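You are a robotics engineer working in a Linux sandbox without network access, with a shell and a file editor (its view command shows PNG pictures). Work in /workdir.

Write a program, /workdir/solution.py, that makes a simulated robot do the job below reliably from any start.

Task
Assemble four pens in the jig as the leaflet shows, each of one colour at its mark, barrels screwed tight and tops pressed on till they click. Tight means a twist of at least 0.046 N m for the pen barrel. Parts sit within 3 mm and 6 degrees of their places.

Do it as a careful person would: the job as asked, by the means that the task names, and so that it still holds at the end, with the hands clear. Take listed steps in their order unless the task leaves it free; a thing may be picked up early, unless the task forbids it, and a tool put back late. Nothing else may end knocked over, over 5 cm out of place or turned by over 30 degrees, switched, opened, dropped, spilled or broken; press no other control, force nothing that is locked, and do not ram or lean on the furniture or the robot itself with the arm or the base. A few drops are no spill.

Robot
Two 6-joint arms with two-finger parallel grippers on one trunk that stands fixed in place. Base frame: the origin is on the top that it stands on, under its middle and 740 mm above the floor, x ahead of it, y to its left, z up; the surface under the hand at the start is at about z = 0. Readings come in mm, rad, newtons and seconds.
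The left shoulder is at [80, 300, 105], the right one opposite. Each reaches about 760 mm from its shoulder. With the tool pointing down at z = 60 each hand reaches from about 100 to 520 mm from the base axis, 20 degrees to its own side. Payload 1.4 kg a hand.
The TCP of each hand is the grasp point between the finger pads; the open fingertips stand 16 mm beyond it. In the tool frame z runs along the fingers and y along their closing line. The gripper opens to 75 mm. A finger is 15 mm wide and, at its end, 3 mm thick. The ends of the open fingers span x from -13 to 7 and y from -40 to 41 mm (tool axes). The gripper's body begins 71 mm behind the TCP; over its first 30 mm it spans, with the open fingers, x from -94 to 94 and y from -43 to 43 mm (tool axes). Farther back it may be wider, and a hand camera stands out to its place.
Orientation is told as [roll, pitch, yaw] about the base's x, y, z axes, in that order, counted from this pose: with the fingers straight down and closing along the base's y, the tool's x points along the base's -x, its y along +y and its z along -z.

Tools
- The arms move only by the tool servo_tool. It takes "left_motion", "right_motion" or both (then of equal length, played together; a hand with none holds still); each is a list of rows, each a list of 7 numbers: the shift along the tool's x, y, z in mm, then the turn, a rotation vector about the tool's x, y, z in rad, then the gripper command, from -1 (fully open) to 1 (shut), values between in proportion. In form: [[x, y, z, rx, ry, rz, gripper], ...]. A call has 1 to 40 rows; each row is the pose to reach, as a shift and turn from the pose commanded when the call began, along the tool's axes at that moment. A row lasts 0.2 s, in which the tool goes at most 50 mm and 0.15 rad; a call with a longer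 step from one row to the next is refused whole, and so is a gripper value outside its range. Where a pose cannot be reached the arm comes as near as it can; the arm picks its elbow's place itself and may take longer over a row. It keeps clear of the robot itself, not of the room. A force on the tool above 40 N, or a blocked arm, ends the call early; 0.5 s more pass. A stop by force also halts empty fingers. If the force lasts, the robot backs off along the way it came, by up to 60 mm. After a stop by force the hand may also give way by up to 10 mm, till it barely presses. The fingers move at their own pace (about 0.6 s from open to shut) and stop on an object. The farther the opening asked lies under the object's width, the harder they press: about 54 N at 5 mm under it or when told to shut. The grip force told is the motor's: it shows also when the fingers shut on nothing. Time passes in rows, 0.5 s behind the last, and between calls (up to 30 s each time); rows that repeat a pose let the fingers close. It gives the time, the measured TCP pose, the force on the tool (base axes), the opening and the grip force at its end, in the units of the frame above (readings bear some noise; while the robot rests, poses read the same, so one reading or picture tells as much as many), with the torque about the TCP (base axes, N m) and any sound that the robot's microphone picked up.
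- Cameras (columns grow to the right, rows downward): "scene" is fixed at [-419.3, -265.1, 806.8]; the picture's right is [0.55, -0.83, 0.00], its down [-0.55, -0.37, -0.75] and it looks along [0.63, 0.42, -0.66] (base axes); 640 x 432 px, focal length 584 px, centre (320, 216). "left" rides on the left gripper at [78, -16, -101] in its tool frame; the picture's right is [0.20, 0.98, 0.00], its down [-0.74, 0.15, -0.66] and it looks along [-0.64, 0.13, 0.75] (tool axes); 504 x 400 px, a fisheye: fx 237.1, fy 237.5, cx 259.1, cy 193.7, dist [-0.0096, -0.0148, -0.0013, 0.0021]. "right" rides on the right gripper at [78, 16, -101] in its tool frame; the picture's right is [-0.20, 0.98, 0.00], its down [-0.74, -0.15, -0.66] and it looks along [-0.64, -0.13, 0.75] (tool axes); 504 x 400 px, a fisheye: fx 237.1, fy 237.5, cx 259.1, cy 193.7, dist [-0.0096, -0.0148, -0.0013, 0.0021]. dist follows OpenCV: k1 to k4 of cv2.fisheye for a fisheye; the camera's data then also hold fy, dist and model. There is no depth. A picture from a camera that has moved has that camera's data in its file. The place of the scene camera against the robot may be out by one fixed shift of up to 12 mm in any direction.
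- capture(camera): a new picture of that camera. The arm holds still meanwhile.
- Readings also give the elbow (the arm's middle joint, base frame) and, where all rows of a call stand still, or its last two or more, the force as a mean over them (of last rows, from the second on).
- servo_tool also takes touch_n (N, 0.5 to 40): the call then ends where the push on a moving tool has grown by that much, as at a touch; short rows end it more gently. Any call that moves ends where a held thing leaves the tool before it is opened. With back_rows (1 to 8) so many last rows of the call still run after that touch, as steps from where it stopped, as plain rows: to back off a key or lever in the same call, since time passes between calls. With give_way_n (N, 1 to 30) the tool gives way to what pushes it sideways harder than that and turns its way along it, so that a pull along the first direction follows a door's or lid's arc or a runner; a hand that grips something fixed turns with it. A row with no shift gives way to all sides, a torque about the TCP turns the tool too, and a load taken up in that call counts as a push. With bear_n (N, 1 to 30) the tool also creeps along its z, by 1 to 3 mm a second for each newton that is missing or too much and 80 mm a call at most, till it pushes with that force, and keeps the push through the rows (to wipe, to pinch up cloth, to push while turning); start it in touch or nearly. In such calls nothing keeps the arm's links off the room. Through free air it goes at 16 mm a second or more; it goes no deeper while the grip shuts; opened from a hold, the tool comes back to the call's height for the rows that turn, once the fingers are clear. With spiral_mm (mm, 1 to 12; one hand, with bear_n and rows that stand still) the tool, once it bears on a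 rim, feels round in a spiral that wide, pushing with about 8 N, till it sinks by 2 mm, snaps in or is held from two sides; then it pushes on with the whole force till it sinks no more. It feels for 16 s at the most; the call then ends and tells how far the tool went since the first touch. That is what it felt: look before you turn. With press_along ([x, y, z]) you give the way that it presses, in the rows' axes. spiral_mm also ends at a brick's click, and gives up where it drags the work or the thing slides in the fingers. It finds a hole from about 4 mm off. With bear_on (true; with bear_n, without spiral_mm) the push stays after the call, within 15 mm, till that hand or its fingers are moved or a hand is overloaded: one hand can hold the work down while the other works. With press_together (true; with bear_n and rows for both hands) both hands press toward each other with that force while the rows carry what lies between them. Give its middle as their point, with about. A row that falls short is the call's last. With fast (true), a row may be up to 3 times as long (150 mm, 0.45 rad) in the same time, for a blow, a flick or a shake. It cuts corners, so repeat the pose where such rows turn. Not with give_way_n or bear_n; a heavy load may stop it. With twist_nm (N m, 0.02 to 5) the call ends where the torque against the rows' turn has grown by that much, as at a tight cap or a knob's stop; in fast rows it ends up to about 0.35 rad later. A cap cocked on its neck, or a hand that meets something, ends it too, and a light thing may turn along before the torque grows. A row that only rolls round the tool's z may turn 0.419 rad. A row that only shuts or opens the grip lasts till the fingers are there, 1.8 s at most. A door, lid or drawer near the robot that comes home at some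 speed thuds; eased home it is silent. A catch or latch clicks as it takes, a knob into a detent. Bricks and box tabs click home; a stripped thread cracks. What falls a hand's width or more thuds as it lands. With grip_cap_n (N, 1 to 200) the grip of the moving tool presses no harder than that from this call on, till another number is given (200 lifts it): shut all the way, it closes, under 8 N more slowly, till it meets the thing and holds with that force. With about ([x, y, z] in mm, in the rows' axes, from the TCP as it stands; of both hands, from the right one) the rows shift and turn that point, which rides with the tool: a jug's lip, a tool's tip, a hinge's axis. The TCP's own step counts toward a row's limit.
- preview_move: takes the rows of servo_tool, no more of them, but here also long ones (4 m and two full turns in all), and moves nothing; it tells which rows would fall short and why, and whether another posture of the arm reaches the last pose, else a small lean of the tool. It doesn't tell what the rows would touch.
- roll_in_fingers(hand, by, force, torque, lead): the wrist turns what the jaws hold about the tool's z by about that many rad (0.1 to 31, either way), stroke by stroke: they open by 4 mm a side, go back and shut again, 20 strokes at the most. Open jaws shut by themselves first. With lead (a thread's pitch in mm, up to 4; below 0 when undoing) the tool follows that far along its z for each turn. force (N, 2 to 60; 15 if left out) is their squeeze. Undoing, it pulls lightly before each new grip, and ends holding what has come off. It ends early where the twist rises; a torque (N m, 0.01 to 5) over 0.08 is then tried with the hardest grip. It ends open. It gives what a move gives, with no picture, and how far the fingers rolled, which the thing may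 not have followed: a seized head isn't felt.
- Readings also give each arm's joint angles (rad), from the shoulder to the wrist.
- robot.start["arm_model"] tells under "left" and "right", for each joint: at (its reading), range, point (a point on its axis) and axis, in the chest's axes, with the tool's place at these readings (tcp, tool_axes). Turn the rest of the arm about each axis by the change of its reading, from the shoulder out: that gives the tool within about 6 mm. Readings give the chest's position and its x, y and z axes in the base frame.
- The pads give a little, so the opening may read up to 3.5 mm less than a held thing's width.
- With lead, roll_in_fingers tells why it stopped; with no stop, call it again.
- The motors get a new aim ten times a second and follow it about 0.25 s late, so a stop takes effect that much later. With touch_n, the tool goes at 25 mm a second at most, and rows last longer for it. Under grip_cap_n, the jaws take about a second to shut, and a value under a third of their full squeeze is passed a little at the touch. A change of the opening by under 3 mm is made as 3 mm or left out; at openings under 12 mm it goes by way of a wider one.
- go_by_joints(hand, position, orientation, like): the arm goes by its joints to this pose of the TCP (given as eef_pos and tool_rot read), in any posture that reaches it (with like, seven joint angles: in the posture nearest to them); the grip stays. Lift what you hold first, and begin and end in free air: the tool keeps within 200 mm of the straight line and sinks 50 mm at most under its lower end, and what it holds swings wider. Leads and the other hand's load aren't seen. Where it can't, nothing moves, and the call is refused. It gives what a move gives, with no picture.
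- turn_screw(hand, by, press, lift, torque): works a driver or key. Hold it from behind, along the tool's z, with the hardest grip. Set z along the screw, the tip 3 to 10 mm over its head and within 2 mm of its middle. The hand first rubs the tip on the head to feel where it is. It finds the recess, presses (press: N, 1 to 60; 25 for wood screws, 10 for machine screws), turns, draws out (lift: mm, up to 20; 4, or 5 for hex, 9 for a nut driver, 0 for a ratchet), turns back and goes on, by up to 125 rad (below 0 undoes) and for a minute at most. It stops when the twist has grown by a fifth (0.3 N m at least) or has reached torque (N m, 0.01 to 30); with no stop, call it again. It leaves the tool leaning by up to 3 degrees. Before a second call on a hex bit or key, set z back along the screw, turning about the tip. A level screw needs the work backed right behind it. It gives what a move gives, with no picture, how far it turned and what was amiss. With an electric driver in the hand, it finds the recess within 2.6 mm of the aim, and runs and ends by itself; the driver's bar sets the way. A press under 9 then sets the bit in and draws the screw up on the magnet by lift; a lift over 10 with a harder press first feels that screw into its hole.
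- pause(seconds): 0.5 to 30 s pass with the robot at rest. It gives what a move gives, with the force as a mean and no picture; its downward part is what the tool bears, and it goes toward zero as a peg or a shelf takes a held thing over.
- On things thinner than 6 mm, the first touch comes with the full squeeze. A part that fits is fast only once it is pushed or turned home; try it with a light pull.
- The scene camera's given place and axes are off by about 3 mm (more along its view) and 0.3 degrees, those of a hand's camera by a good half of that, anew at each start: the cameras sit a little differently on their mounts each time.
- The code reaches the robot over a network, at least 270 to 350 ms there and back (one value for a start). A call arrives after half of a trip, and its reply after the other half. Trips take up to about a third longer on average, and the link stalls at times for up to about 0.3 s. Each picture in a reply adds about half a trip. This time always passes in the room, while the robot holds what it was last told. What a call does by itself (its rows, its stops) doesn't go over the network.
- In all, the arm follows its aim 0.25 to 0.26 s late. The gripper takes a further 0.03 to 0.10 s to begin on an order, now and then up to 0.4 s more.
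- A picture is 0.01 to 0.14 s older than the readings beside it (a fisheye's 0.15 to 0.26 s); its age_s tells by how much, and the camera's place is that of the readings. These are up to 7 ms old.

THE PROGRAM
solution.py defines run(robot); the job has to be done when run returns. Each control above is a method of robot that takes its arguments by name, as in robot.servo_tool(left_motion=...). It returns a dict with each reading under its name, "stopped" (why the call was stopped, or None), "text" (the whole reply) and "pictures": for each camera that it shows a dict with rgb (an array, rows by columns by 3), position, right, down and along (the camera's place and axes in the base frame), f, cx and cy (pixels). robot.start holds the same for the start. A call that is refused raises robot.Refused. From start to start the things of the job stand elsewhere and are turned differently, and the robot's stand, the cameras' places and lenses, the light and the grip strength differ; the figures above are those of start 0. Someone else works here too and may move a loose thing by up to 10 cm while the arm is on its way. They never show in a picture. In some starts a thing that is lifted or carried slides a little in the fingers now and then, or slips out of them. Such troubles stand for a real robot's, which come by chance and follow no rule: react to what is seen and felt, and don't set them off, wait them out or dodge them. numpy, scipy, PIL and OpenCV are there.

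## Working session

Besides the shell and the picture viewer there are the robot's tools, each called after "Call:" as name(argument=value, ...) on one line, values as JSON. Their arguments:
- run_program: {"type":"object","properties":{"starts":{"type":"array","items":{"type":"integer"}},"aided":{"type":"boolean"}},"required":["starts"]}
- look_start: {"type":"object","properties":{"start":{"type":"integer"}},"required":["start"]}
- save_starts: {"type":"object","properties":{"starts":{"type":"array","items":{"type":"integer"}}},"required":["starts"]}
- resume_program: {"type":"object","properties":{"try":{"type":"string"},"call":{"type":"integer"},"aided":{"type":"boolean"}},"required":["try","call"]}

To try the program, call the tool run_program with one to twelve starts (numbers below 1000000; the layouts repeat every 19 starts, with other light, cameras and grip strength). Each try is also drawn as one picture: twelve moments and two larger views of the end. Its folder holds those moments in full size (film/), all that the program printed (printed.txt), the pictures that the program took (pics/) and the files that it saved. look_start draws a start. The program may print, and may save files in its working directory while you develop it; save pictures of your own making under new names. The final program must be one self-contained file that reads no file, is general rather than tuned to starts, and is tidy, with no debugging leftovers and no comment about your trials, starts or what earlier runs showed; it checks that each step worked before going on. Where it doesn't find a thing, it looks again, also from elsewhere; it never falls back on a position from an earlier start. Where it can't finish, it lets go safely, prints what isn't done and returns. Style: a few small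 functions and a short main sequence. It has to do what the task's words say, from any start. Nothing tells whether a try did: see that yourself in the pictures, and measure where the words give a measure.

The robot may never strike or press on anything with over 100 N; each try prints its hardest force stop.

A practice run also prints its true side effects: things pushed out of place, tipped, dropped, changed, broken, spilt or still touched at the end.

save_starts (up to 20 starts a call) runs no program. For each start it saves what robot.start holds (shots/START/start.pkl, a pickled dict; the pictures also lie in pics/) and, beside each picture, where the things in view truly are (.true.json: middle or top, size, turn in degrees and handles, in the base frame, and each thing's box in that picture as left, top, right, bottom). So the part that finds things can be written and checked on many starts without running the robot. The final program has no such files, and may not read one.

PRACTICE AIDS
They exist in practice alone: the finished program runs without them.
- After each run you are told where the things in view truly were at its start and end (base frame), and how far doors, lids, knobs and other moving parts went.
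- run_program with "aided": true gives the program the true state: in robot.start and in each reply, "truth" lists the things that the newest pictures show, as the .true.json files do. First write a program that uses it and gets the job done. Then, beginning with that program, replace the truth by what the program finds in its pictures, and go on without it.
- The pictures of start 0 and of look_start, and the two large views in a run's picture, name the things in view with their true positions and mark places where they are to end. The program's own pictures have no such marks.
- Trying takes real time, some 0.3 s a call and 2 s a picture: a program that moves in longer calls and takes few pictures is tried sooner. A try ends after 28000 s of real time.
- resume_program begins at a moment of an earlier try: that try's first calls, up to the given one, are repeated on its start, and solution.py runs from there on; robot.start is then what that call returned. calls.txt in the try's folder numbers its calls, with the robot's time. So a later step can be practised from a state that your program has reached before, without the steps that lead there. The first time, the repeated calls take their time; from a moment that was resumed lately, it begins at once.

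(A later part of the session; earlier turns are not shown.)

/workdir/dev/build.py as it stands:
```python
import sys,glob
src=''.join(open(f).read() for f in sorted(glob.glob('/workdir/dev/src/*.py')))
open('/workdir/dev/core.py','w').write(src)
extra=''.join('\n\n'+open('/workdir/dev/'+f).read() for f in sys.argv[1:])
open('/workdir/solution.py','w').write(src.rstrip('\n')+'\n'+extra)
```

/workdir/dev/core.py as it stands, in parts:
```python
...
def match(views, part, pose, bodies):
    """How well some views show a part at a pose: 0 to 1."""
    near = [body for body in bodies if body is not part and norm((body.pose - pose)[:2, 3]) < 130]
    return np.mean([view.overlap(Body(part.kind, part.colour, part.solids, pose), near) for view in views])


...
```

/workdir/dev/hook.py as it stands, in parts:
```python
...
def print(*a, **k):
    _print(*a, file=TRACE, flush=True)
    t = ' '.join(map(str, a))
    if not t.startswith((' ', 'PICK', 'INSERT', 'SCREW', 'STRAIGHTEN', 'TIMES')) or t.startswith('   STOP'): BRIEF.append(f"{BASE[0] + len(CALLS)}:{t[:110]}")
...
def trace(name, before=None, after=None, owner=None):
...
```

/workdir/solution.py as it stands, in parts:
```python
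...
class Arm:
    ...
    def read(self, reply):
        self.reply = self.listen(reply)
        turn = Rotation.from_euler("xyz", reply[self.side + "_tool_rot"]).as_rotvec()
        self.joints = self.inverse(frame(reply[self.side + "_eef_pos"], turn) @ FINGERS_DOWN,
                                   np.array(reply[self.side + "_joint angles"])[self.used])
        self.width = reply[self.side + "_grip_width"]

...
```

View /tmp/s.png

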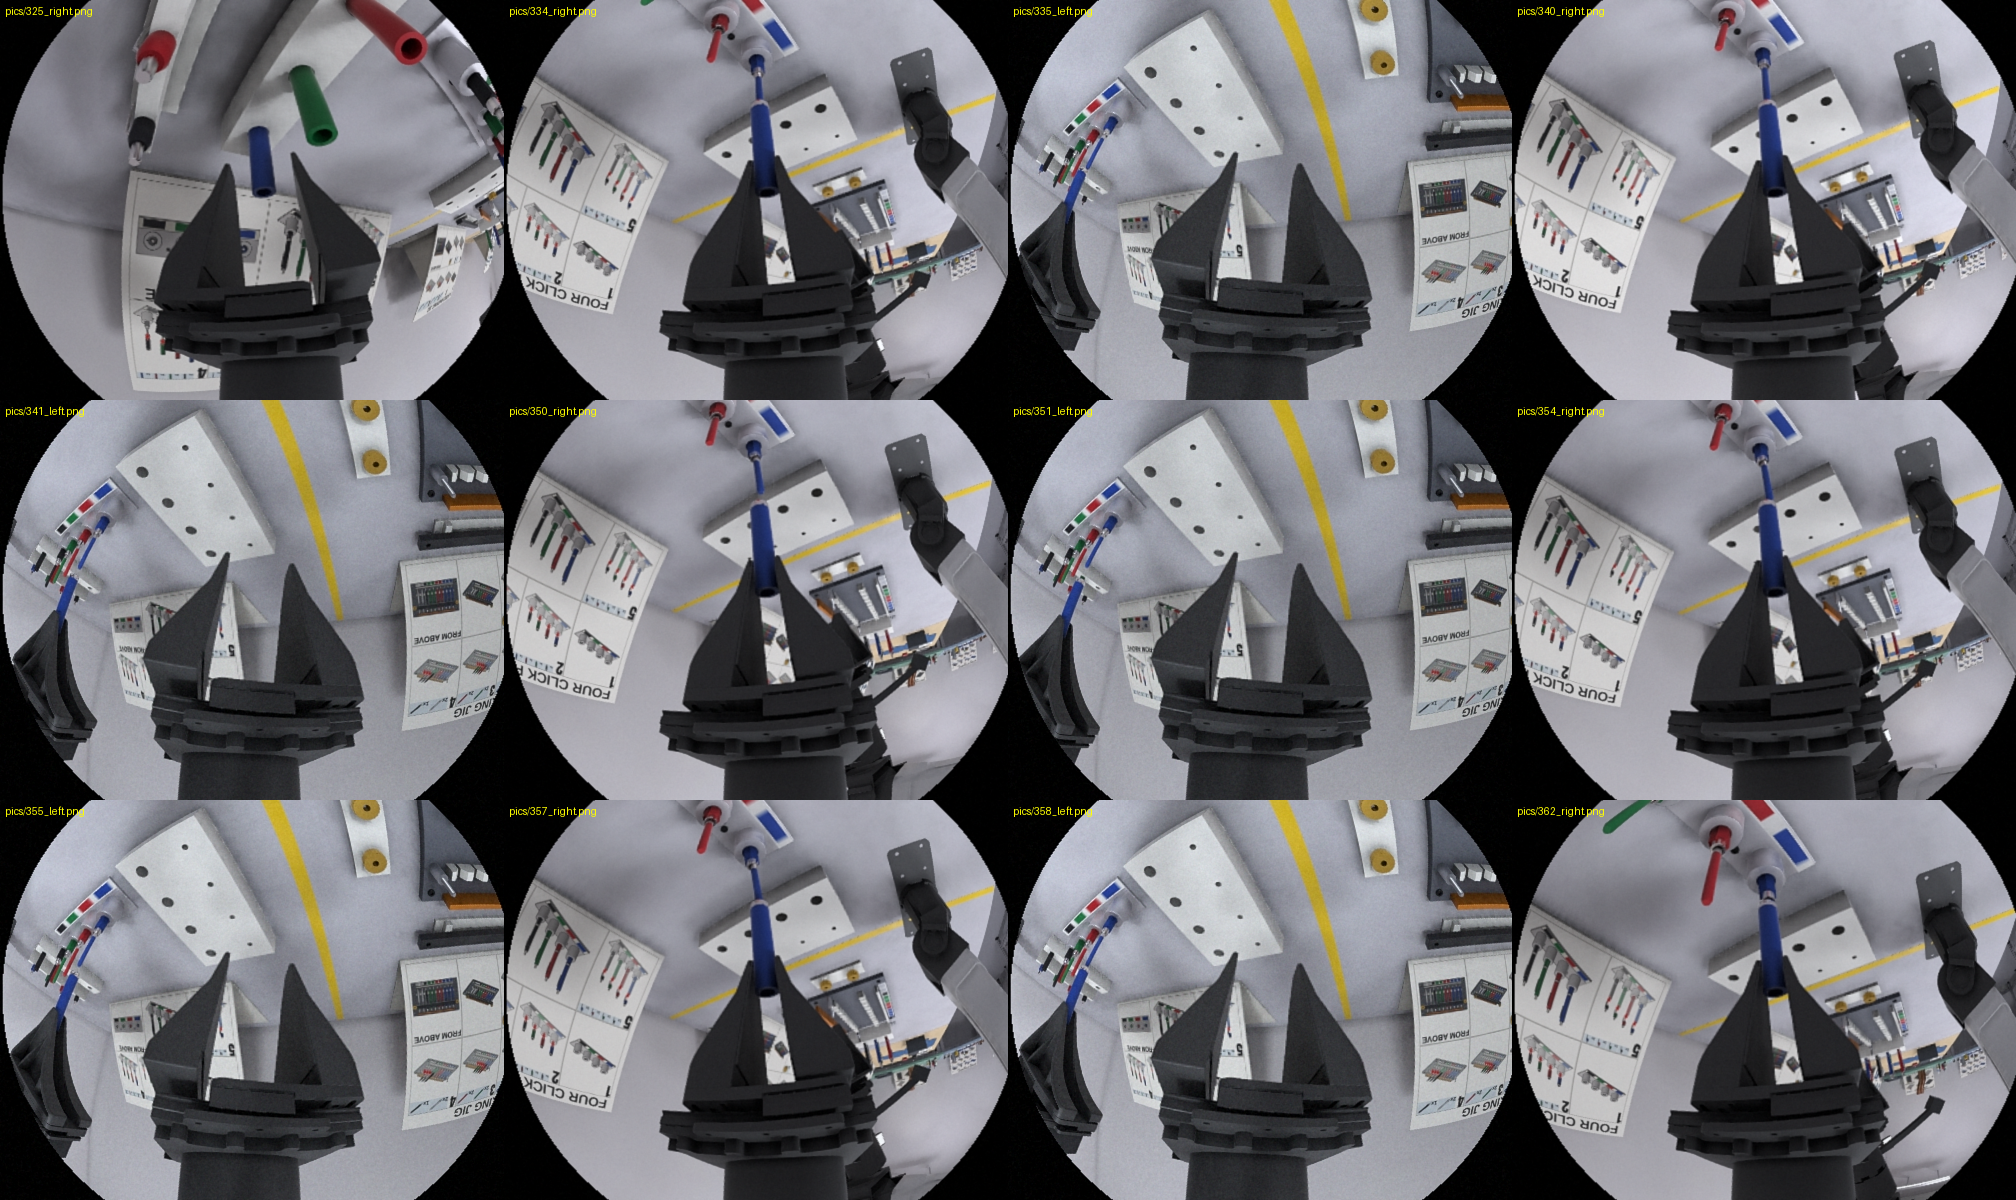

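Call:
run_program(starts=[382,383,384,385,386,388,390,392,393,395,402,409], aided=false)

```text
start 382: the program ran to its end; ended at 2460 s after 762 calls; force stops 0; side effects: none; picture: runs/026_start382/film.png
truly, at the start (base frame, mm): pen grip middle [355.0, 155.0, 33.0], turned -90.0 degrees; ink refill middle [304.0, 214.0, 52.0], turned -90.0 degrees; ink refill middle [404.0, 214.0, 52.0], turned -90.0 degrees; pen grip middle [405.0, 155.0, 33.0], turned -70.0 degrees; ink refill middle [254.0, 214.0, 52.0], turned -90.0 degrees; pen grip middle [305.0, 155.0, 33.0], turned -60.0 degrees; ink refill middle [354.0, 214.0, 52.0], turned -90.0 degrees; pen barrel middle [405.0, -210.0, 38.0], turned -90.0 degrees; pen top middle [255.0, -282.0, 42.0], turned -90.0 degrees; pen barrel middle [305.0, -210.0, 38.0], turned -90.0 degrees; pen top middle [355.0, -282.0, 42.0], turned -90.0 degrees; pen barrel middle [355.0, -210.0, 38.0], turned -90.0 degrees; pen top middle [305.0, -282.0, 42.0], turned -90.0 degrees; pen barrel middle [255.0, -210.0, 38.0], turned -90.0 degrees; pen top middle [405.0, -282.0, 42.0], turned -90.0 degrees; large thumb nut middle [330.0, 380.0, 16.0], turned 90.0 degrees
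truly, at the end (base frame, mm): pen grip middle [280.0, 54.0, 34.0], turned -90.0 degrees; pen grip middle [280.0, -2.0, 34.0], turned -90.0 degrees; pen grip middle [280.0, -58.0, 34.0], turned -90.0 degrees; pen grip middle [280.0, -114.0, 34.0], turned -87.0 degrees; pen barrel middle [280.0, 54.0, 91.0], turned -65.0 degrees; pen top middle [280.0, 52.0, 124.0], turned -91.0 degrees; pen barrel middle [280.0, -2.0, 91.0], turned -68.0 degrees; pen top middle [280.0, -4.0, 124.0], turned -91.0 degrees; pen barrel middle [280.0, -58.0, 91.0], turned -84.0 degrees; pen top middle [280.0, -60.0, 124.0], turned -91.0 degrees; pen barrel middle [280.0, -114.0, 91.0], turned -99.0 degrees; pen top middle [280.0, -116.0, 124.0], turned -91.0 degrees; large thumb nut middle [270.0, 380.0, 16.0], turned 90.0 degrees; large thumb nut middle [330.0, 380.0, 16.0], turned 90.0 degrees; leaflet middle [587.0, -91.0, 133.0], turned -100.0 degrees; clamp bar middle [460.0, 600.0, 22.0], turned -90.0 degrees
762:All four pens are assembled. | real 2209

start 383: the program ran to its end; ended at 2465 s after 784 calls; force stops 0; side effects: none; picture: runs/026_start383/film.png
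truly, at the start (base frame, mm): pen grip middle [255.0, 205.0, 33.0], turned -90.0 degrees; pen grip middle [155.0, 205.0, 33.0], turned -80.0 degrees; ink refill middle [304.0, 264.0, 52.0], turned -90.0 degrees; pen grip middle [305.0, 205.0, 33.0], turned -70.0 degrees; pen grip middle [205.0, 205.0, 33.0], turned -60.0 degrees; ink refill middle [254.0, 264.0, 52.0], turned -90.0 degrees; pen barrel middle [305.0, -160.0, 38.0], turned -90.0 degrees; pen top middle [155.0, -232.0, 42.0], turned -90.0 degrees; pen barrel middle [205.0, -160.0, 38.0], turned -90.0 degrees; pen top middle [255.0, -232.0, 42.0], turned -90.0 degrees; pen barrel middle [255.0, -160.0, 38.0], turned -90.0 degrees; pen top middle [205.0, -232.0, 42.0], turned -90.0 degrees; pen barrel middle [155.0, -160.0, 38.0], turned -90.0 degrees; pen top middle [305.0, -232.0, 42.0], turned -90.0 degrees; large thumb nut middle [230.0, 430.0, 16.0], turned 90.0 degrees; leaflet middle [491.0, -51.0, 133.0], turned -87.0 degrees
truly, at the end (base frame, mm): pen grip middle [180.0, 104.0, 34.0], turned -90.0 degrees; pen grip middle [180.0, 48.0, 34.0], turned -30.0 degrees; pen grip middle [180.0, -8.0, 34.0], turned -90.0 degrees; pen grip middle [180.0, -64.0, 34.0], turned -27.0 degrees; pen barrel middle [180.0, 104.0, 91.0], turned -46.0 degrees; pen top middle [180.0, 101.0, 124.0], turned -89.0 degrees; pen barrel middle [180.0, 48.0, 91.0], turned -60.0 degrees; pen top middle [180.0, 46.0, 124.0], turned -91.0 degrees; pen barrel middle [180.0, -8.0, 91.0], turned -63.0 degrees; pen top middle [180.0, -10.0, 124.0], turned -90.0 degrees; pen barrel middle [180.0, -64.0, 91.0], turned -66.0 degrees; pen top middle [180.0, -66.0, 124.0], turned -90.0 degrees; large thumb nut middle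 [230.0, 430.0, 16.0], turned 90.0 degrees; leaflet middle [491.0, -51.0, 133.0], turned -87.0 degrees; clamp bar middle [360.0, 650.0, 22.0], turned -90.0 degrees
784:All four pens are assembled. | real 2074

start 384: the program ran to its end; ended at 2412 s after 775 calls; force stops 0; side effects: none; picture: runs/026_start384/film.png
truly, at the start (base frame, mm): pen grip middle [355.0, 155.0, 33.0], turned -90.0 degrees; ink refill middle [304.0, 214.0, 52.0], turned -90.0 degrees; pen grip middle [255.0, 155.0, 33.0], turned -80.0 degrees; ink refill middle [404.0, 214.0, 52.0], turned -90.0 degrees; pen grip middle [405.0, 155.0, 33.0], turned -70.0 degrees; ink refill middle [254.0, 214.0, 52.0], turned -90.0 degrees; pen grip middle [305.0, 155.0, 33.0], turned -60.0 degrees; ink refill middle [354.0, 214.0, 52.0], turned -90.0 degrees; pen barrel middle [405.0, -210.0, 38.0], turned -90.0 degrees; pen top middle [255.0, -282.0, 42.0], turned -90.0 degrees; pen barrel middle [305.0, -210.0, 38.0], turned -90.0 degrees; pen top middle [355.0, -282.0, 42.0], turned -90.0 degrees; pen barrel middle [355.0, -210.0, 38.0], turned -90.0 degrees; pen top middle [305.0, -282.0, 42.0], turned -90.0 degrees; pen barrel middle [255.0, -210.0, 38.0], turned -90.0 degrees; pen top middle [405.0, -282.0, 42.0], turned -90.0 degrees
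truly, at the end (base frame, mm): pen grip middle [280.0, 54.0, 34.0], turned -150.0 degrees; pen grip middle [280.0, -2.0, 34.0], turned -90.0 degrees; pen grip middle [280.0, -58.0, 34.0], turned -91.0 degrees; pen grip middle [280.0, -114.0, 34.0], turned -87.0 degrees; pen barrel middle [280.0, 54.0, 91.0], turned -71.0 degrees; pen top middle [280.0, 52.0, 124.0], turned -91.0 degrees; pen barrel middle [280.0, -2.0, 91.0], turned -85.0 degrees; pen top middle [280.0, -4.0, 124.0], turned -90.0 degrees; pen barrel middle [280.0, -58.0, 91.0], turned -94.0 degrees; pen top middle [280.0, -60.0, 124.0], turned -91.0 degrees; pen barrel middle [280.0, -114.0, 91.0], turned -80.0 degrees; pen top middle [280.0, -116.0, 124.0], turned -90.0 degrees; large thumb nut middle [330.0, 380.0, 16.0], turned 90.0 degrees; leaflet middle [574.0, -142.0, 133.0], turned -82.0 degrees; clamp bar middle [460.0, 600.0, 22.0], turned -90.0 degrees
775:All four pens are assembled. | real 2060

start 385: the program ran to its end; ended at 2486 s after 820 calls; force stops 0; side effects: none; picture: runs/026_start385/film.png
truly, at the start (base frame, mm): pen grip middle [355.0, 155.0, 33.0], turned -90.0 degrees; ink refill middle [304.0, 214.0, 52.0], turned -90.0 degrees; pen grip middle [255.0, 155.0, 33.0], turned -80.0 degrees; ink refill middle [404.0, 214.0, 52.0], turned -90.0 degrees; pen grip middle [405.0, 155.0, 33.0], turned -70.0 degrees; ink refill middle [254.0, 214.0, 52.0], turned -90.0 degrees; pen grip middle [305.0, 155.0, 33.0], turned -60.0 degrees; ink refill middle [354.0, 214.0, 52.0], turned -90.0 degrees; pen barrel middle [405.0, -210.0, 38.0], turned -90.0 degrees; pen top middle [255.0, -282.0, 42.0], turned -90.0 degrees; pen barrel middle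 [305.0, -210.0, 38.0], turned -90.0 degrees; pen top middle [355.0, -282.0, 42.0], turned -90.0 degrees; pen barrel middle [355.0, -210.0, 38.0], turned -90.0 degrees; pen top middle [305.0, -282.0, 42.0], turned -90.0 degrees; pen barrel middle [255.0, -210.0, 38.0], turned -90.0 degrees; pen top middle [405.0, -282.0, 42.0], turned -90.0 degrees
truly, at the end (base frame, mm): pen grip middle [280.0, 54.0, 34.0], turned -150.0 degrees; pen grip middle [280.0, -2.0, 34.0], turned -90.0 degrees; pen grip middle [280.0, -58.0, 34.0], turned -90.0 degrees; pen grip middle [280.0, -114.0, 34.0], turned -90.0 degrees; pen barrel middle [280.0, 54.0, 91.0], turned -73.0 degrees; pen top middle [280.0, 52.0, 124.0], turned -91.0 degrees; pen barrel middle [280.0, -2.0, 91.0], turned -85.0 degrees; pen top middle [280.0, -4.0, 124.0], turned -90.0 degrees; pen barrel middle [280.0, -58.0, 91.0], turned -74.0 degrees; pen top middle [280.0, -60.0, 124.0], turned -91.0 degrees; pen barrel middle [280.0, -114.0, 91.0], turned -90.0 degrees; pen top middle [280.0, -116.0, 124.0], turned -90.0 degrees; large thumb nut middle [270.0, 380.0, 16.0], turned 90.0 degrees; large thumb nut middle [330.0, 380.0, 16.0], turned 90.0 degrees; leaflet middle [573.0, -60.0, 133.0], turned -100.0 degrees; clamp bar middle [460.0, 600.0, 22.0], turned -90.0 degrees
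749:black top: it is not where it was seen; 820:All four pens are assembled. | real 2092

start 386: the program ran to its end; ended at 2538 s after 815 calls; force stops 0; side effects: none; picture: runs/026_start386/film.png
truly, at the start (base frame, mm): pen grip middle [355.0, 305.0, 33.0], turned -90.0 degrees; ink refill middle [304.0, 364.0, 52.0], turned -90.0 degrees; pen grip middle [255.0, 305.0, 33.0], turned -80.0 degrees; ink refill middle [404.0, 364.0, 52.0], turned -90.0 degrees; pen grip middle [405.0, 305.0, 33.0], turned -70.0 degrees; ink refill middle [254.0, 364.0, 52.0], turned -90.0 degrees; pen grip middle [305.0, 305.0, 33.0], turned -60.0 degrees; ink refill middle [354.0, 364.0, 52.0], turned -90.0 degrees; pen barrel middle [405.0, -60.0, 38.0], turned -90.0 degrees; pen top middle [255.0, -132.0, 42.0], turned -90.0 degrees; pen barrel middle [305.0, -60.0, 38.0], turned -90.0 degrees; pen top middle [355.0, -132.0, 42.0], turned -90.0 degrees; pen barrel middle [355.0, -60.0, 38.0], turned -90.0 degrees; pen top middle [305.0, -132.0, 42.0], turned -90.0 degrees; pen barrel middle [255.0, -60.0, 38.0], turned -90.0 degrees; pen top middle [405.0, -132.0, 42.0], turned -90.0 degrees
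truly, at the end (base frame, mm): pen grip middle [280.0, 204.0, 34.0], turned -92.0 degrees; pen grip middle [280.0, 148.0, 34.0], turned -90.0 degrees; pen grip middle [280.0, 92.0, 34.0], turned -90.0 degrees; pen grip middle [280.0, 36.0, 34.0], turned -90.0 degrees; pen barrel middle [280.0, 204.0, 91.0], turned -78.0 degrees; pen top middle [280.0, 202.0, 124.0], turned -89.0 degrees; pen barrel middle [280.0, 147.0, 91.0], turned -87.0 degrees; pen top middle [280.0, 145.0, 124.0], turned -91.0 degrees; pen barrel middle [280.0, 92.0, 91.0], turned -82.0 degrees; pen top middle [280.0, 90.0, 124.0], turned -90.0 degrees; pen barrel middle [280.0, 36.0, 91.0], turned -76.0 degrees; pen top middle [280.0, 33.0, 124.0], turned -91.0 degrees; large thumb nut middle [270.0, 530.0, 16.0], turned 90.0 degrees; leaflet middle [598.0, 157.0, 133.0], turned -94.0 degrees
815:All four pens are assembled. | real 2213

start 388: the program ran to its end; ended at 2354 s after 775 calls; force stops 0; side effects: none; picture: runs/026_start388/film.png
truly, at the start (base frame, mm): pen grip middle [355.0, 155.0, 33.0], turned -90.0 degrees; ink refill middle [304.0, 214.0, 52.0], turned -90.0 degrees; pen grip middle [255.0, 155.0, 33.0], turned -80.0 degrees; ink refill middle [404.0, 214.0, 52.0], turned -90.0 degrees; pen grip middle [405.0, 155.0, 33.0], turned -70.0 degrees; ink refill middle [254.0, 214.0, 52.0], turned -90.0 degrees; pen grip middle [305.0, 155.0, 33.0], turned -60.0 degrees; ink refill middle [354.0, 214.0, 52.0], turned -90.0 degrees; pen barrel middle [405.0, -210.0, 38.0], turned -90.0 degrees; pen top middle [255.0, -282.0, 42.0], turned -90.0 degrees; pen barrel middle [305.0, -210.0, 38.0], turned -90.0 degrees; pen top middle [355.0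, -282.0, 42.0], turned -90.0 degrees; pen barrel middle [355.0, -210.0, 38.0], turned -90.0 degrees; pen top middle [305.0, -282.0, 42.0], turned -90.0 degrees; pen barrel middle [255.0, -210.0, 38.0], turned -90.0 degrees; pen top middle [405.0, -282.0, 42.0], turned -90.0 degrees
truly, at the end (base frame, mm): pen grip middle [280.0, 54.0, 34.0], turned -150.0 degrees; pen grip middle [280.0, -2.0, 34.0], turned -90.0 degrees; pen grip middle [280.0, -58.0, 34.0], turned -89.0 degrees; pen grip middle [280.0, -114.0, 34.0], turned -89.0 degrees; pen barrel middle [280.0, 54.0, 91.0], turned -63.0 degrees; pen top middle [280.0, 51.0, 124.0], turned -90.0 degrees; pen barrel middle [280.0, -2.0, 91.0], turned -79.0 degrees; pen top middle [280.0, -4.0, 124.0], turned -90.0 degrees; pen barrel middle [280.0, -58.0, 91.0], turned -90.0 degrees; pen top middle [280.0, -60.0, 124.0], turned -91.0 degrees; pen barrel middle [280.0, -114.0, 91.0], turned -91.0 degrees; pen top middle [280.0, -116.0, 124.0], turned -90.0 degrees; large thumb nut middle [270.0, 380.0, 16.0], turned 90.0 degrees; large thumb nut middle [330.0, 380.0, 16.0], turned 90.0 degrees; leaflet middle [560.0, -34.0, 133.0], turned -94.0 degrees; clamp bar middle [460.0, 600.0, 22.0], turned -90.0 degrees
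775:All four pens are assembled. | real 2005

start 390: the program ran to its end; ended at 2434 s after 789 calls; force stops 0; side effects: none; picture: runs/026_start390/film.png
truly, at the start (base frame, mm): pen grip middle [255.0, 205.0, 33.0], turned -90.0 degrees; ink refill middle [304.0, 264.0, 52.0], turned -90.0 degrees; pen grip middle [305.0, 205.0, 33.0], turned -70.0 degrees; ink refill middle [154.0, 264.0, 52.0], turned -90.0 degrees; pen grip middle [205.0, 205.0, 33.0], turned -60.0 degrees; ink refill middle [254.0, 264.0, 52.0], turned -90.0 degrees; pen barrel middle [305.0, -160.0, 38.0], turned -90.0 degrees; pen top middle [155.0, -232.0, 42.0], turned -90.0 degrees; pen barrel middle [205.0, -160.0, 38.0], turned -90.0 degrees; pen top middle [255.0, -232.0, 42.0], turned -90.0 degrees; pen barrel middle [255.0, -160.0, 38.0], turned -90.0 degrees; pen top middle [205.0, -232.0, 42.0], turned -90.0 degrees; pen barrel middle [155.0, -160.0, 38.0], turned -90.0 degrees; pen top middle [305.0, -232.0, 42.0], turned -90.0 degrees; large thumb nut middle [230.0, 430.0, 16.0], turned 90.0 degrees; leaflet middle [482.0, 7.0, 133.0], turned -93.0 degrees
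truly, at the end (base frame, mm): pen grip middle [180.0, 104.0, 34.0], turned -90.0 degrees; pen grip middle [180.0, 48.0, 34.0], turned -30.0 degrees; pen grip middle [180.0, -8.0, 34.0], turned -90.0 degrees; pen grip middle [180.0, -64.0, 34.0], turned -30.0 degrees; pen barrel middle [180.0, 104.0, 91.0], turned -48.0 degrees; pen top middle [180.0, 102.0, 124.0], turned -89.0 degrees; pen barrel middle [180.0, 48.0, 91.0], turned -71.0 degrees; pen top middle [180.0, 46.0, 124.0], turned -90.0 degrees; pen barrel middle [180.0, -8.0, 91.0], turned -64.0 degrees; pen top middle [180.0, -10.0, 124.0], turned -90.0 degrees; pen barrel middle [180.0, -64.0, 91.0], turned -58.0 degrees; pen top middle [180.0, -66.0, 124.0], turned -91.0 degrees; large thumb nut middle [230.0, 430.0, 16.0], turned 90.0 degrees; leaflet middle [482.0, 7.0, 133.0], turned -93.0 degrees; clamp bar middle [360.0, 650.0, 22.0], turned -90.0 degrees
789:All four pens are assembled. | real 2065

start 392: the program ran to its end; ended at 2252 s after 747 calls; force stops 0; side effects: none; picture: runs/026_start392/film.png
truly, at the start (base frame, mm): pen grip middle [355.0, 205.0, 33.0], turned -90.0 degrees; ink refill middle [304.0, 264.0, 52.0], turned -90.0 degrees; pen grip middle [255.0, 205.0, 33.0], turned -80.0 degrees; ink refill middle [404.0, 264.0, 52.0], turned -90.0 degrees; pen grip middle [405.0, 205.0, 33.0], turned -70.0 degrees; ink refill middle [254.0, 264.0, 52.0], turned -90.0 degrees; pen grip middle [305.0, 205.0, 33.0], turned -60.0 degrees; ink refill middle [354.0, 264.0, 52.0], turned -90.0 degrees; pen barrel middle [405.0, -160.0, 38.0], turned -90.0 degrees; pen top middle [255.0, -232.0, 42.0], turned -90.0 degrees; pen barrel middle [305.0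, -160.0, 38.0], turned -90.0 degrees; pen top middle [355.0, -232.0, 42.0], turned -90.0 degrees; pen barrel middle [355.0, -160.0, 38.0], turned -90.0 degrees; pen top middle [305.0, -232.0, 42.0], turned -90.0 degrees; pen barrel middle [255.0, -160.0, 38.0], turned -90.0 degrees; pen top middle [405.0, -232.0, 42.0], turned -90.0 degrees
truly, at the end (base frame, mm): pen grip middle [280.0, 104.0, 34.0], turned -90.0 degrees; pen grip middle [280.0, 48.0, 34.0], turned -90.0 degrees; pen grip middle [280.0, -8.0, 34.0], turned -88.0 degrees; pen grip middle [280.0, -64.0, 34.0], turned -91.0 degrees; pen barrel middle [280.0, 103.0, 91.0], turned -71.0 degrees; pen top middle [280.0, 101.0, 124.0], turned -93.0 degrees; pen barrel middle [280.0, 48.0, 91.0], turned -82.0 degrees; pen top middle [280.0, 46.0, 124.0], turned -91.0 degrees; pen barrel middle [280.0, -8.0, 91.0], turned -77.0 degrees; pen top middle [280.0, -10.0, 124.0], turned -91.0 degrees; pen barrel middle [280.0, -64.0, 91.0], turned -86.0 degrees; pen top middle [280.0, -66.0, 124.0], turned -90.0 degrees; large thumb nut middle [270.0, 430.0, 16.0], turned 90.0 degrees; large thumb nut middle [330.0, 430.0, 16.0], turned 90.0 degrees; leaflet middle [568.0, -50.0, 133.0], turned -96.0 degrees
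747:All four pens are assembled. | real 1990

start 393: the program ran to its end; ended at 2394 s after 774 calls; force stops 0; side effects: none; picture: runs/026_start393/film.png
truly, at the start (base frame, mm): pen grip middle [305.0, 255.0, 33.0], turned -90.0 degrees; ink refill middle [254.0, 314.0, 52.0], turned -90.0 degrees; pen grip middle [205.0, 255.0, 33.0], turned -80.0 degrees; ink refill middle [354.0, 314.0, 52.0], turned -90.0 degrees; pen grip middle [355.0, 255.0, 33.0], turned -70.0 degrees; ink refill middle [204.0, 314.0, 52.0], turned -90.0 degrees; pen grip middle [255.0, 255.0, 33.0], turned -60.0 degrees; ink refill middle [304.0, 314.0, 52.0], turned -90.0 degrees; pen barrel middle [355.0, -110.0, 38.0], turned -90.0 degrees; pen top middle [205.0, -182.0, 42.0], turned -90.0 degrees; pen barrel middle [255.0, -110.0, 38.0], turned -90.0 degrees; pen top middle [305.0, -182.0, 42.0], turned -90.0 degrees; pen barrel middle [305.0, -110.0, 38.0], turned -90.0 degrees; pen top middle [255.0, -182.0, 42.0], turned -90.0 degrees; pen barrel middle [205.0, -110.0, 38.0], turned -90.0 degrees; pen top middle [355.0, -182.0, 42.0], turned -90.0 degrees
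truly, at the end (base frame, mm): pen grip middle [230.0, 154.0, 34.0], turned -90.0 degrees; pen grip middle [230.0, 98.0, 34.0], turned -30.0 degrees; pen grip middle [230.0, 42.0, 34.0], turned -92.0 degrees; pen grip middle [230.0, -14.0, 34.0], turned -89.0 degrees; pen barrel middle [230.0, 154.0, 91.0], turned -90.0 degrees; pen top middle [230.0, 152.0, 124.0], turned -90.0 degrees; pen barrel middle [230.0, 98.0, 91.0], turned -100.0 degrees; pen top middle [230.0, 96.0, 124.0], turned -91.0 degrees; pen barrel middle [230.0, 42.0, 91.0], turned -58.0 degrees; pen top middle [230.0, 39.0, 124.0], turned -90.0 degrees; pen barrel middle [230.0, -14.0, 91.0], turned -74.0 degrees; pen top middle [230.0, -16.0, 124.0], turned -90.0 degrees; large thumb nut middle [220.0, 480.0, 16.0], turned 90.0 degrees; large thumb nut middle [280.0, 480.0, 16.0], turned 90.0 degrees; leaflet middle [525.0, 137.0, 133.0], turned -93.0 degrees
774:All four pens are assembled. | real 1960

start 395: the program ran to its end; ended at 2395 s after 770 calls; force stops 0; side effects: none; picture: runs/026_start395/film.png
truly, at the start (base frame, mm): pen grip middle [355.0, 155.0, 33.0], turned -90.0 degrees; ink refill middle [304.0, 214.0, 52.0], turned -90.0 degrees; pen grip middle [255.0, 155.0, 33.0], turned -80.0 degrees; ink refill middle [404.0, 214.0, 52.0], turned -90.0 degrees; pen grip middle [405.0, 155.0, 33.0], turned -70.0 degrees; ink refill middle [254.0, 214.0, 52.0], turned -90.0 degrees; pen grip middle [305.0, 155.0, 33.0], turned -60.0 degrees; ink refill middle [354.0, 214.0, 52.0], turned -90.0 degrees; pen barrel middle [405.0, -210.0, 38.0], turned -90.0 degrees; pen top middle [255.0, -282.0, 42.0], turned -90.0 degrees; pen barrel middle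 [305.0, -210.0, 38.0], turned -90.0 degrees; pen top middle [355.0, -282.0, 42.0], turned -90.0 degrees; pen barrel middle [355.0, -210.0, 38.0], turned -90.0 degrees; pen top middle [305.0, -282.0, 42.0], turned -90.0 degrees; pen barrel middle [255.0, -210.0, 38.0], turned -90.0 degrees; pen top middle [405.0, -282.0, 42.0], turned -90.0 degrees
truly, at the end (base frame, mm): pen grip middle [280.0, 54.0, 34.0], turned -90.0 degrees; pen grip middle [280.0, -2.0, 34.0], turned -89.0 degrees; pen grip middle [280.0, -58.0, 34.0], turned -89.0 degrees; pen grip middle [280.0, -114.0, 34.0], turned -88.0 degrees; pen barrel middle [280.0, 54.0, 91.0], turned -72.0 degrees; pen top middle [280.0, 52.0, 124.0], turned -90.0 degrees; pen barrel middle [280.0, -2.0, 91.0], turned -75.0 degrees; pen top middle [280.0, -4.0, 124.0], turned -91.0 degrees; pen barrel middle [280.0, -58.0, 91.0], turned -89.0 degrees; pen top middle [280.0, -60.0, 124.0], turned -91.0 degrees; pen barrel middle [280.0, -114.0, 91.0], turned -88.0 degrees; pen top middle [280.0, -116.0, 124.0], turned -90.0 degrees; large thumb nut middle [270.0, 380.0, 16.0], turned 90.0 degrees; large thumb nut middle [330.0, 380.0, 16.0], turned 90.0 degrees; leaflet middle [601.0, 71.0, 133.0], turned -90.0 degrees; clamp bar middle [460.0, 600.0, 22.0], turned -90.0 degrees
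770:All four pens are assembled. | real 2257

start 402: the program ran to its end; ended at 2328 s after 755 calls; force stops 0; side effects: none; picture: runs/026_start402/film.png
truly, at the start (base frame, mm): pen grip middle [255.0, 205.0, 33.0], turned -90.0 degrees; ink refill middle [204.0, 264.0, 52.0], turned -90.0 degrees; pen grip middle [155.0, 205.0, 33.0], turned -80.0 degrees; ink refill middle [304.0, 264.0, 52.0], turned -90.0 degrees; pen grip middle [305.0, 205.0, 33.0], turned -70.0 degrees; ink refill middle [154.0, 264.0, 52.0], turned -90.0 degrees; pen grip middle [205.0, 205.0, 33.0], turned -60.0 degrees; ink refill middle [254.0, 264.0, 52.0], turned -90.0 degrees; pen barrel middle [305.0, -160.0, 38.0], turned -90.0 degrees; pen top middle [155.0, -232.0, 42.0], turned -90.0 degrees; pen barrel middle [205.0, -160.0, 38.0], turned -90.0 degrees; pen top middle [255.0, -232.0, 42.0], turned -90.0 degrees; pen barrel middle [255.0, -160.0, 38.0], turned -90.0 degrees; pen top middle [205.0, -232.0, 42.0], turned -90.0 degrees; pen barrel middle [155.0, -160.0, 38.0], turned -90.0 degrees; pen top middle [305.0, -232.0, 42.0], turned -90.0 degrees
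truly, at the end (base frame, mm): pen grip middle [180.0, 104.0, 34.0], turned -90.0 degrees; pen grip middle [180.0, 48.0, 34.0], turned -30.0 degrees; pen grip middle [180.0, -8.0, 34.0], turned -90.0 degrees; pen grip middle [180.0, -64.0, 34.0], turned -29.0 degrees; pen barrel middle [180.0, 104.0, 91.0], turned -47.0 degrees; pen top middle [180.0, 102.0, 124.0], turned -90.0 degrees; pen barrel middle [180.0, 48.0, 91.0], turned -67.0 degrees; pen top middle [180.0, 46.0, 124.0], turned -91.0 degrees; pen barrel middle [180.0, -8.0, 91.0], turned -53.0 degrees; pen top middle [180.0, -10.0, 124.0], turned -91.0 degrees; pen barrel middle [180.0, -64.0, 91.0], turned -66.0 degrees; pen top middle [180.0, -66.0, 124.0], turned -91.0 degrees; large thumb nut middle [230.0, 430.0, 16.0], turned 90.0 degrees; large thumb nut middle [170.0, 430.0, 16.0], turned 90.0 degrees; leaflet middle [491.0, -51.0, 133.0], turned -87.0 degrees; clamp bar middle [360.0, 650.0, 22.0], turned -90.0 degrees
755:All four pens are assembled. | real 1967

start 409: the program ran to its end; ended at 2451 s after 786 calls; force stops 0; side effects: none; picture: runs/026_start409/film.png
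truly, at the start (base frame, mm): pen grip middle [255.0, 205.0, 33.0], turned -90.0 degrees; pen grip middle [155.0, 205.0, 33.0], turned -80.0 degrees; ink refill middle [304.0, 264.0, 52.0], turned -90.0 degrees; pen grip middle [305.0, 205.0, 33.0], turned -70.0 degrees; pen grip middle [205.0, 205.0, 33.0], turned -60.0 degrees; ink refill middle [254.0, 264.0, 52.0], turned -90.0 degrees; pen barrel middle [305.0, -160.0, 38.0], turned -90.0 degrees; pen top middle [155.0, -232.0, 42.0], turned -90.0 degrees; pen barrel middle [205.0, -160.0, 38.0], turned -90.0 degrees; pen top middle [255.0, -232.0, 42.0], turned -90.0 degrees; pen barrel middle [255.0, -160.0, 38.0], turned -90.0 degrees; pen top middle [205.0, -232.0, 42.0], turned -90.0 degrees; pen barrel middle [155.0, -160.0, 38.0], turned -90.0 degrees; pen top middle [305.0, -232.0, 42.0], turned -90.0 degrees; large thumb nut middle [230.0, 430.0, 16.0], turned 90.0 degrees; large thumb nut middle [170.0, 430.0, 16.0], turned 90.0 degrees
truly, at the end (base frame, mm): pen grip middle [180.0, 104.0, 34.0], turned -90.0 degrees; pen grip middle [180.0, 48.0, 34.0], turned -30.0 degrees; pen grip middle [180.0, -8.0, 34.0], turned -90.0 degrees; pen grip middle [180.0, -64.0, 34.0], turned -27.0 degrees; pen barrel middle [180.0, 104.0, 91.0], turned -61.0 degrees; pen top middle [180.0, 102.0, 124.0], turned -89.0 degrees; pen barrel middle [180.0, 48.0, 91.0], turned -62.0 degrees; pen top middle [180.0, 46.0, 124.0], turned -90.0 degrees; pen barrel middle [180.0, -8.0, 91.0], turned -55.0 degrees; pen top middle [180.0, -10.0, 124.0], turned -91.0 degrees; pen barrel middle [180.0, -64.0, 91.0], turned -58.0 degrees; pen top middle [180.0, -66.0, 124.0], turned -91.0 degrees; large thumb nut middle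 [230.0, 430.0, 16.0], turned 90.0 degrees; leaflet middle [482.0, 7.0, 133.0], turned -93.0 degrees; clamp bar middle [360.0, 650.0, 22.0], turned -90.0 degrees
786:All four pens are assembled. | real 2061
```

```bash
cd /workdir/dev; python3 build.py; cd /workdir/runs; n=$(grep -n "PICK black top" 026_start385/trace.txt | head -1 | cut -d: -f1); sed -n "$n,$((n+42))p" 026_start385/trace.txt | cut -c1-220; echo; n=$(grep -n "PICK blue top" 026_start392/trace.txt | head -1 | cut -d: -f1); sed -n "$n,$((n+22))p" 026_start392/trace.txt | cut -c1-220; cat > /tmp/sup.py <<'E'
import re,sys,glob,numpy as np,collections
S=collections.defaultdict(list);N=collections.defaultdict(list)
for r in sys.argv[1:]:
  for d in sorted(glob.glob(f'/workdir/runs/{r}_*')):
    key=None
    for l in open(d+'/trace.txt'):
        m=re.match(r'(PICK|INSERT|SCREW) (\w+) (\w+)',l)
        if m:
            key=(m[3],m[2]) if m[1]=='PICK' else None
            if key: N[key[0]].append(0)
            continue
        m=re.search(r'look \d+ call \d+ sup (\d+)/',l)
        if m and key: S[key].append(int(m[1])); N[key[0]][-1]+=1
for k in sorted(S): print(k,len(S[k]),np.percentile(S[k],[0,2,10,50]))
for k in N: print(k,np.bincount(N[k]))
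E
python3 /tmp/sup.py 021 022 026
```

```text
PICK black top call 737 robot None real 1926
  plan [('right', 8, 68), ('right', 10, 88), ('right', 21, 108)]
  look 152 call 741 sup 21/382 miss [ 5.28  0.34 36.1 ] foot 15.0 lean [-0.  0.] off [-28.  13. -15.  40. -10.  15.] sock 
    settle [-1.04  0.63 -0.6 ] [-1.18 -0.22  2.3   1.41 -6.72 -1.06]
  look 153 call 743 sup 5/374 miss [ 0.96 -2.02 -1.  ] foot 15.0 lean [0.   0.01] off [-22.  18. -20.  44.  -7.  15.] sock 
    settle [ 0.64  0.78 -0.42] [ 1.64  3.56 -3.04  0.36 -1.   -0.57]
  look 154 call 745 sup 7/378 miss [ 0.83  0.56 -0.58] foot 15.0 lean [0. 0.] off [-23.  18. -20.  44.  -6.  15.] sock 
    settle [0.46 0.25 0.74] [ 1.09 -0.39 -2.42  1.2   0.87 -0.84]
  look 155 call 747 sup 8/378 miss [0.63 0.46 0.7 ] foot 15.0 lean [0. 0.] off [-24.  18. -20.  43.  -9.  14.] sock 
    settle [-1.21  0.16 -1.34] [ 0.19  2.54  2.13  1.57 -0.97  1.96]
  look 156 call 749 sup 4/358 miss [-0.38 -1.94 -1.75] foot 15.0 lean [0.01 0.  ] off [-23.  19. -21.  44.  -8.  14.] sock 
black top: it is not where it was seen
  truth scene []
  truth left []
  truth right []
PICK black top call 752 robot None real 1954
  plan [('right', 8, 68), ('right', 10, 88), ('right', 19, 108)]
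  look 158 call 756 sup 18/292 miss [ 5.94 -0.68 35.47] foot 15.0 lean [0. 0.] off [-21.  19. -21.  45.  -8.  16.] sock 
    settle [ 0.87 -0.35  1.02] [ 1.29 -0.04 -3.78  0.95  5.05  1.24]
  look 159 call 758 sup 14/220 miss [-1.77  0.97  1.12] foot 15.0 lean [0.   0.01] off [-25.  19. -20.  43.  -7.  13.] sock 
    settle [-0.98 -0.88 -0.74] [-1.89 -2.43  6.18 -2.23  0.83 -3.44]
  look 160 call 760 sup 16/224 miss [-0.19 -0.97 -0.41] foot 15.0 lean [0. 0.] off [-23.  18. -20.  44.  -6.  15.] sock 
    settle [-0.08 -0.29 -1.05] [-1.45  0.65  3.33 -3.7  -1.24 -0.46]
  look 161 call 762 sup 16/227 miss [-0.72  0.11 -0.98] foot 15.0 lean [0. 0.] off [-24.  19. -21.  44.  -7.  14.] sock 
    grip (17.0,) 17.3 0.0
    grip (0, 3.5) 12.6 6.9
    grip (0, 50) 11.9 58.4
INSERT black top call 766 robot 2332.3 real 1979
  look 162 call 772 sup 19/1310 miss [-2.78  1.07 31.79] lean [0.01 0.01] hold [-0.7  -0.02  0.22] [-0.19 -0.  ] pen [ 0.71 -0.05] foot 135.8
    settle [ 0.71  0.29 -0.11] [ 0.83  2.09 -1.64 -1.14  2.96  0.65]
    settle [-0.1  -0.34 -0.09] [ 0.38 -0.35  0.78  0.22  2.11  1.95]
  look 163 call 777 sup 18/1306 miss [ 0.27 -2.18  5.98] lean [-0.    0.02] hold [-0.96 -0.04  0.12] [-0.21  0.  ] pen [0.89 1.16] foot 110.0
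    settle [-0.14 -0.57 -0.23] [ 0.29  0.31  0.62  1.81  2.11 -2.2 ]
  look 164 call 780 sup 17/1301 miss [-0.2  -1.59  5.57] lean [-0.    0.02] hold [-1.22 -0.08  0.12] [-0.22  0.  ] pen [0.89 1.65] foot 109.6
  lower 117 got 120.0 off [-0.11 -0.98] F [-0.7, 0.6, 0.9] w 11.9
  lower 114.5 got 119.6 off [-1.43 -0.64] F [-3.6, -4.9, -1.1] w 11.9
    press 14 [-0.2, 0.2, 11.4] [-2.  3.  3.  1. -3. -1.] 
   TEXT 784 ['heard: snap']
    press 22 [0.8, 0.5, 18.5] [-2.  6.  7.  3. -1.  1.] heard: snap
    press 0 [0.8, -0.5, -0.6] [-1.  2.  1.  4.  3. -1.] heard: snap
  UPRIGHT
    settle [-0.37 -1.87  0.17] [-0.13 -2.06  1.48  4.13  7.1   1.81]
    settle [ 0.21 -2.08  0.3 ] [-1.44  2.4  -3.64  8.21  8.12  1.86]

PICK blue top call 515 robot 1613.2 real 1521
  plan [('right', 24, 68), ('right', 26, 88), ('left', 35, -71), ('right', 30, 108), ('left', 35, -91), ('left', 42, -111)]
  look 97 call 519 sup 18/379 miss [15.79 -0.89 33.  ] foot 15.0 lean [-0. -0.] off [-37.  10.  -2.  22.   5.  16.] sock 
    settle [-0.06  0.12 -0.08] [ 0.12 -4.66  3.79 -3.75 -0.45  1.18]
  look 98 call 521 sup 18/188 miss [0.1  0.36 0.11] foot 15.0 lean [-0.  0.] off [-36.  12.  -5.  23.   6.  12.] sock 
    grip (17.0,) 17.5 0.1
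    grip (0, 3.5) 12.7 6.0
    grip (0, 50) 11.7 50.0
INSERT blue top call 525 robot 1644.7 real 1539
  look 99 call 531 sup 20/1131 miss [-6.22 -2.51 37.49] lean [0.   0.01] hold [1.25 0.15 0.15] [-0.42 -0.  ] pen [ 0.57 -0.12] foot 141.5
    settle [ 0.37 -0.73 -0.36] [-0.78  3.86 -5.85  6.78  1.92 -0.36]
    settle [ 0.29 -0.64 -1.02] [-1.23 -2.1   7.15 -3.97 -0.28 -1.39]
  look 100 call 536 sup 23/1093 miss [ 0.99 -1.31  4.17] lean [-0. -0.] hold [1.48 0.08 0.11] [-0.41 -0.  ] pen [ 0.75 -0.53] foot 108.2
    settle [-0.08 -0.31  0.43] [-0.48 -2.24  1.94 -0.64 -0.61  0.52]
  look 101 call 539 sup 22/1087 miss [ 0.06 -3.02  6.45] lean [-0. -0.] hold [1.46 0.1  0.04] [-0.41 -0.  ] pen [0.16 1.91] foot 110.4
    settle [-0.54 -0.22  0.12] [ 2.   -2.16  2.82 -0.6   3.2  -0.67]
  look 102 call 542 sup 23/1088 miss [ 0.51 -2.34  5.96] lean [-0. -0.] hold [ 1.56  0.08 -0.1 ] [-0.41 -0.  ] pen [-0.13  3.77] foot 109.9
    settle [ 0.02 -0.09 -0.52] [-0.04  2.87 -3.07  3.16 -0.02 -1.05]
  look 103 call 545 sup 21/1083 miss [-0.14  0.05  5.02] lean [-0.  0.] hold [ 1.68  0.08 -0.22] [-0.41 -0.  ] pen [-0.38  3.68] foot 109.0
  lower 117 got 118.6 off [-0.27  0.14] F [1.9, 3.6, 3.6] w 11.7
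  lower 114.5 got 118.3 off [-0.52 -0.01] F [-3.4, -5.5, -3.3] w 11.7
    press 14 [-0.8, -2.1, 10.1] [ 1.  4.  2. 15. -2. -0.] 
   TEXT 549 ['heard: snap']
('barrel', 'black') 105 [54.   55.08 56.   58.  ]
('barrel', 'blue') 126 [47. 49. 53. 58.]
('barrel', 'green') 116 [51. 52. 54. 57.]
('barrel', 'red') 100 [51.   52.98 53.   56.  ]
('grip', 'black') 120 [13. 14. 16. 23.]
('grip', 'blue') 110 [11. 12. 18. 22.]
('grip', 'green') 140 [ 8.   11.78 15.   21.  ]
('grip', 'red') 105 [ 9.  10.  12.4 22. ]
('refill', 'black') 106 [59.  59.1 61.  65. ]
('refill', 'blue') 99 [59.   61.96 63.   65.  ]
('refill', 'green') 107 [53.  55.  60.6 65. ]
('refill', 'red') 128 [59. 61. 62. 64.]
('top', 'black') 135 [ 4.    7.68 12.4  17.  ]
('top', 'blue') 145 [12.   14.88 18.   22.  ]
('top', 'green') 123 [10.   11.44 13.   16.  ]
('top', 'red') 122 [13.  14.  15.1 19. ]
grip [ 0  0 27 43 26 18  7  4  1  1  0  1]
refill [ 0  0 35 40 29 15  5  3  1]
barrel [ 0  0 32 46 24 16  5  2  2  1]
top [ 0  1 21 32 28 30  9  5  2  1  1]
```

```bash
cd /workdir/dev && python3 build.py && wc -l /workdir/solution.py && python3 -c "import ast;ast.parse(open('/workdir/solution.py').read())" && grep -n -i -E "truth|open\(|pickle|debug|trace|start [0-9]" /workdir/solution.py | head -20; ls /workdir; cat /tmp/endsheet.py
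```

```text
1277 /workdir/solution.py
dev
pics
runs
shots
solution.py
start0
import sys,glob,json,os
import numpy as np, cv2
from PIL import Image, ImageDraw
run=sys.argv[1]
tiles=[]
for d in sorted(glob.glob(f'/workdir/runs/{run}_start*')):
    f=sorted(glob.glob(d+'/pics/*.png'),key=lambda p:int(os.path.basename(p).split('_')[0]))[-1]
    im=Image.open(f).convert('RGB')
    a=np.array(im).astype(float)
    r,g,b=a.transpose(2,0,1)
    m=((r>1.8*g)&(r>60))|((g>1.3*r)&(g>40))|((b>1.4*r)&(b>50))
    ImageDraw.Draw(im).text((5,5),os.path.basename(d)+' '+os.path.basename(f),fill=(255,255,0))
    tiles.append(im)
W,H=tiles[0].size
S=Image.new('RGB',(W*4,H*((len(tiles)+3)//4)))
for k,t in enumerate(tiles): S.paste(t,(W*(k%4),H*(k//4)))
S.save('/tmp/end.png')
```

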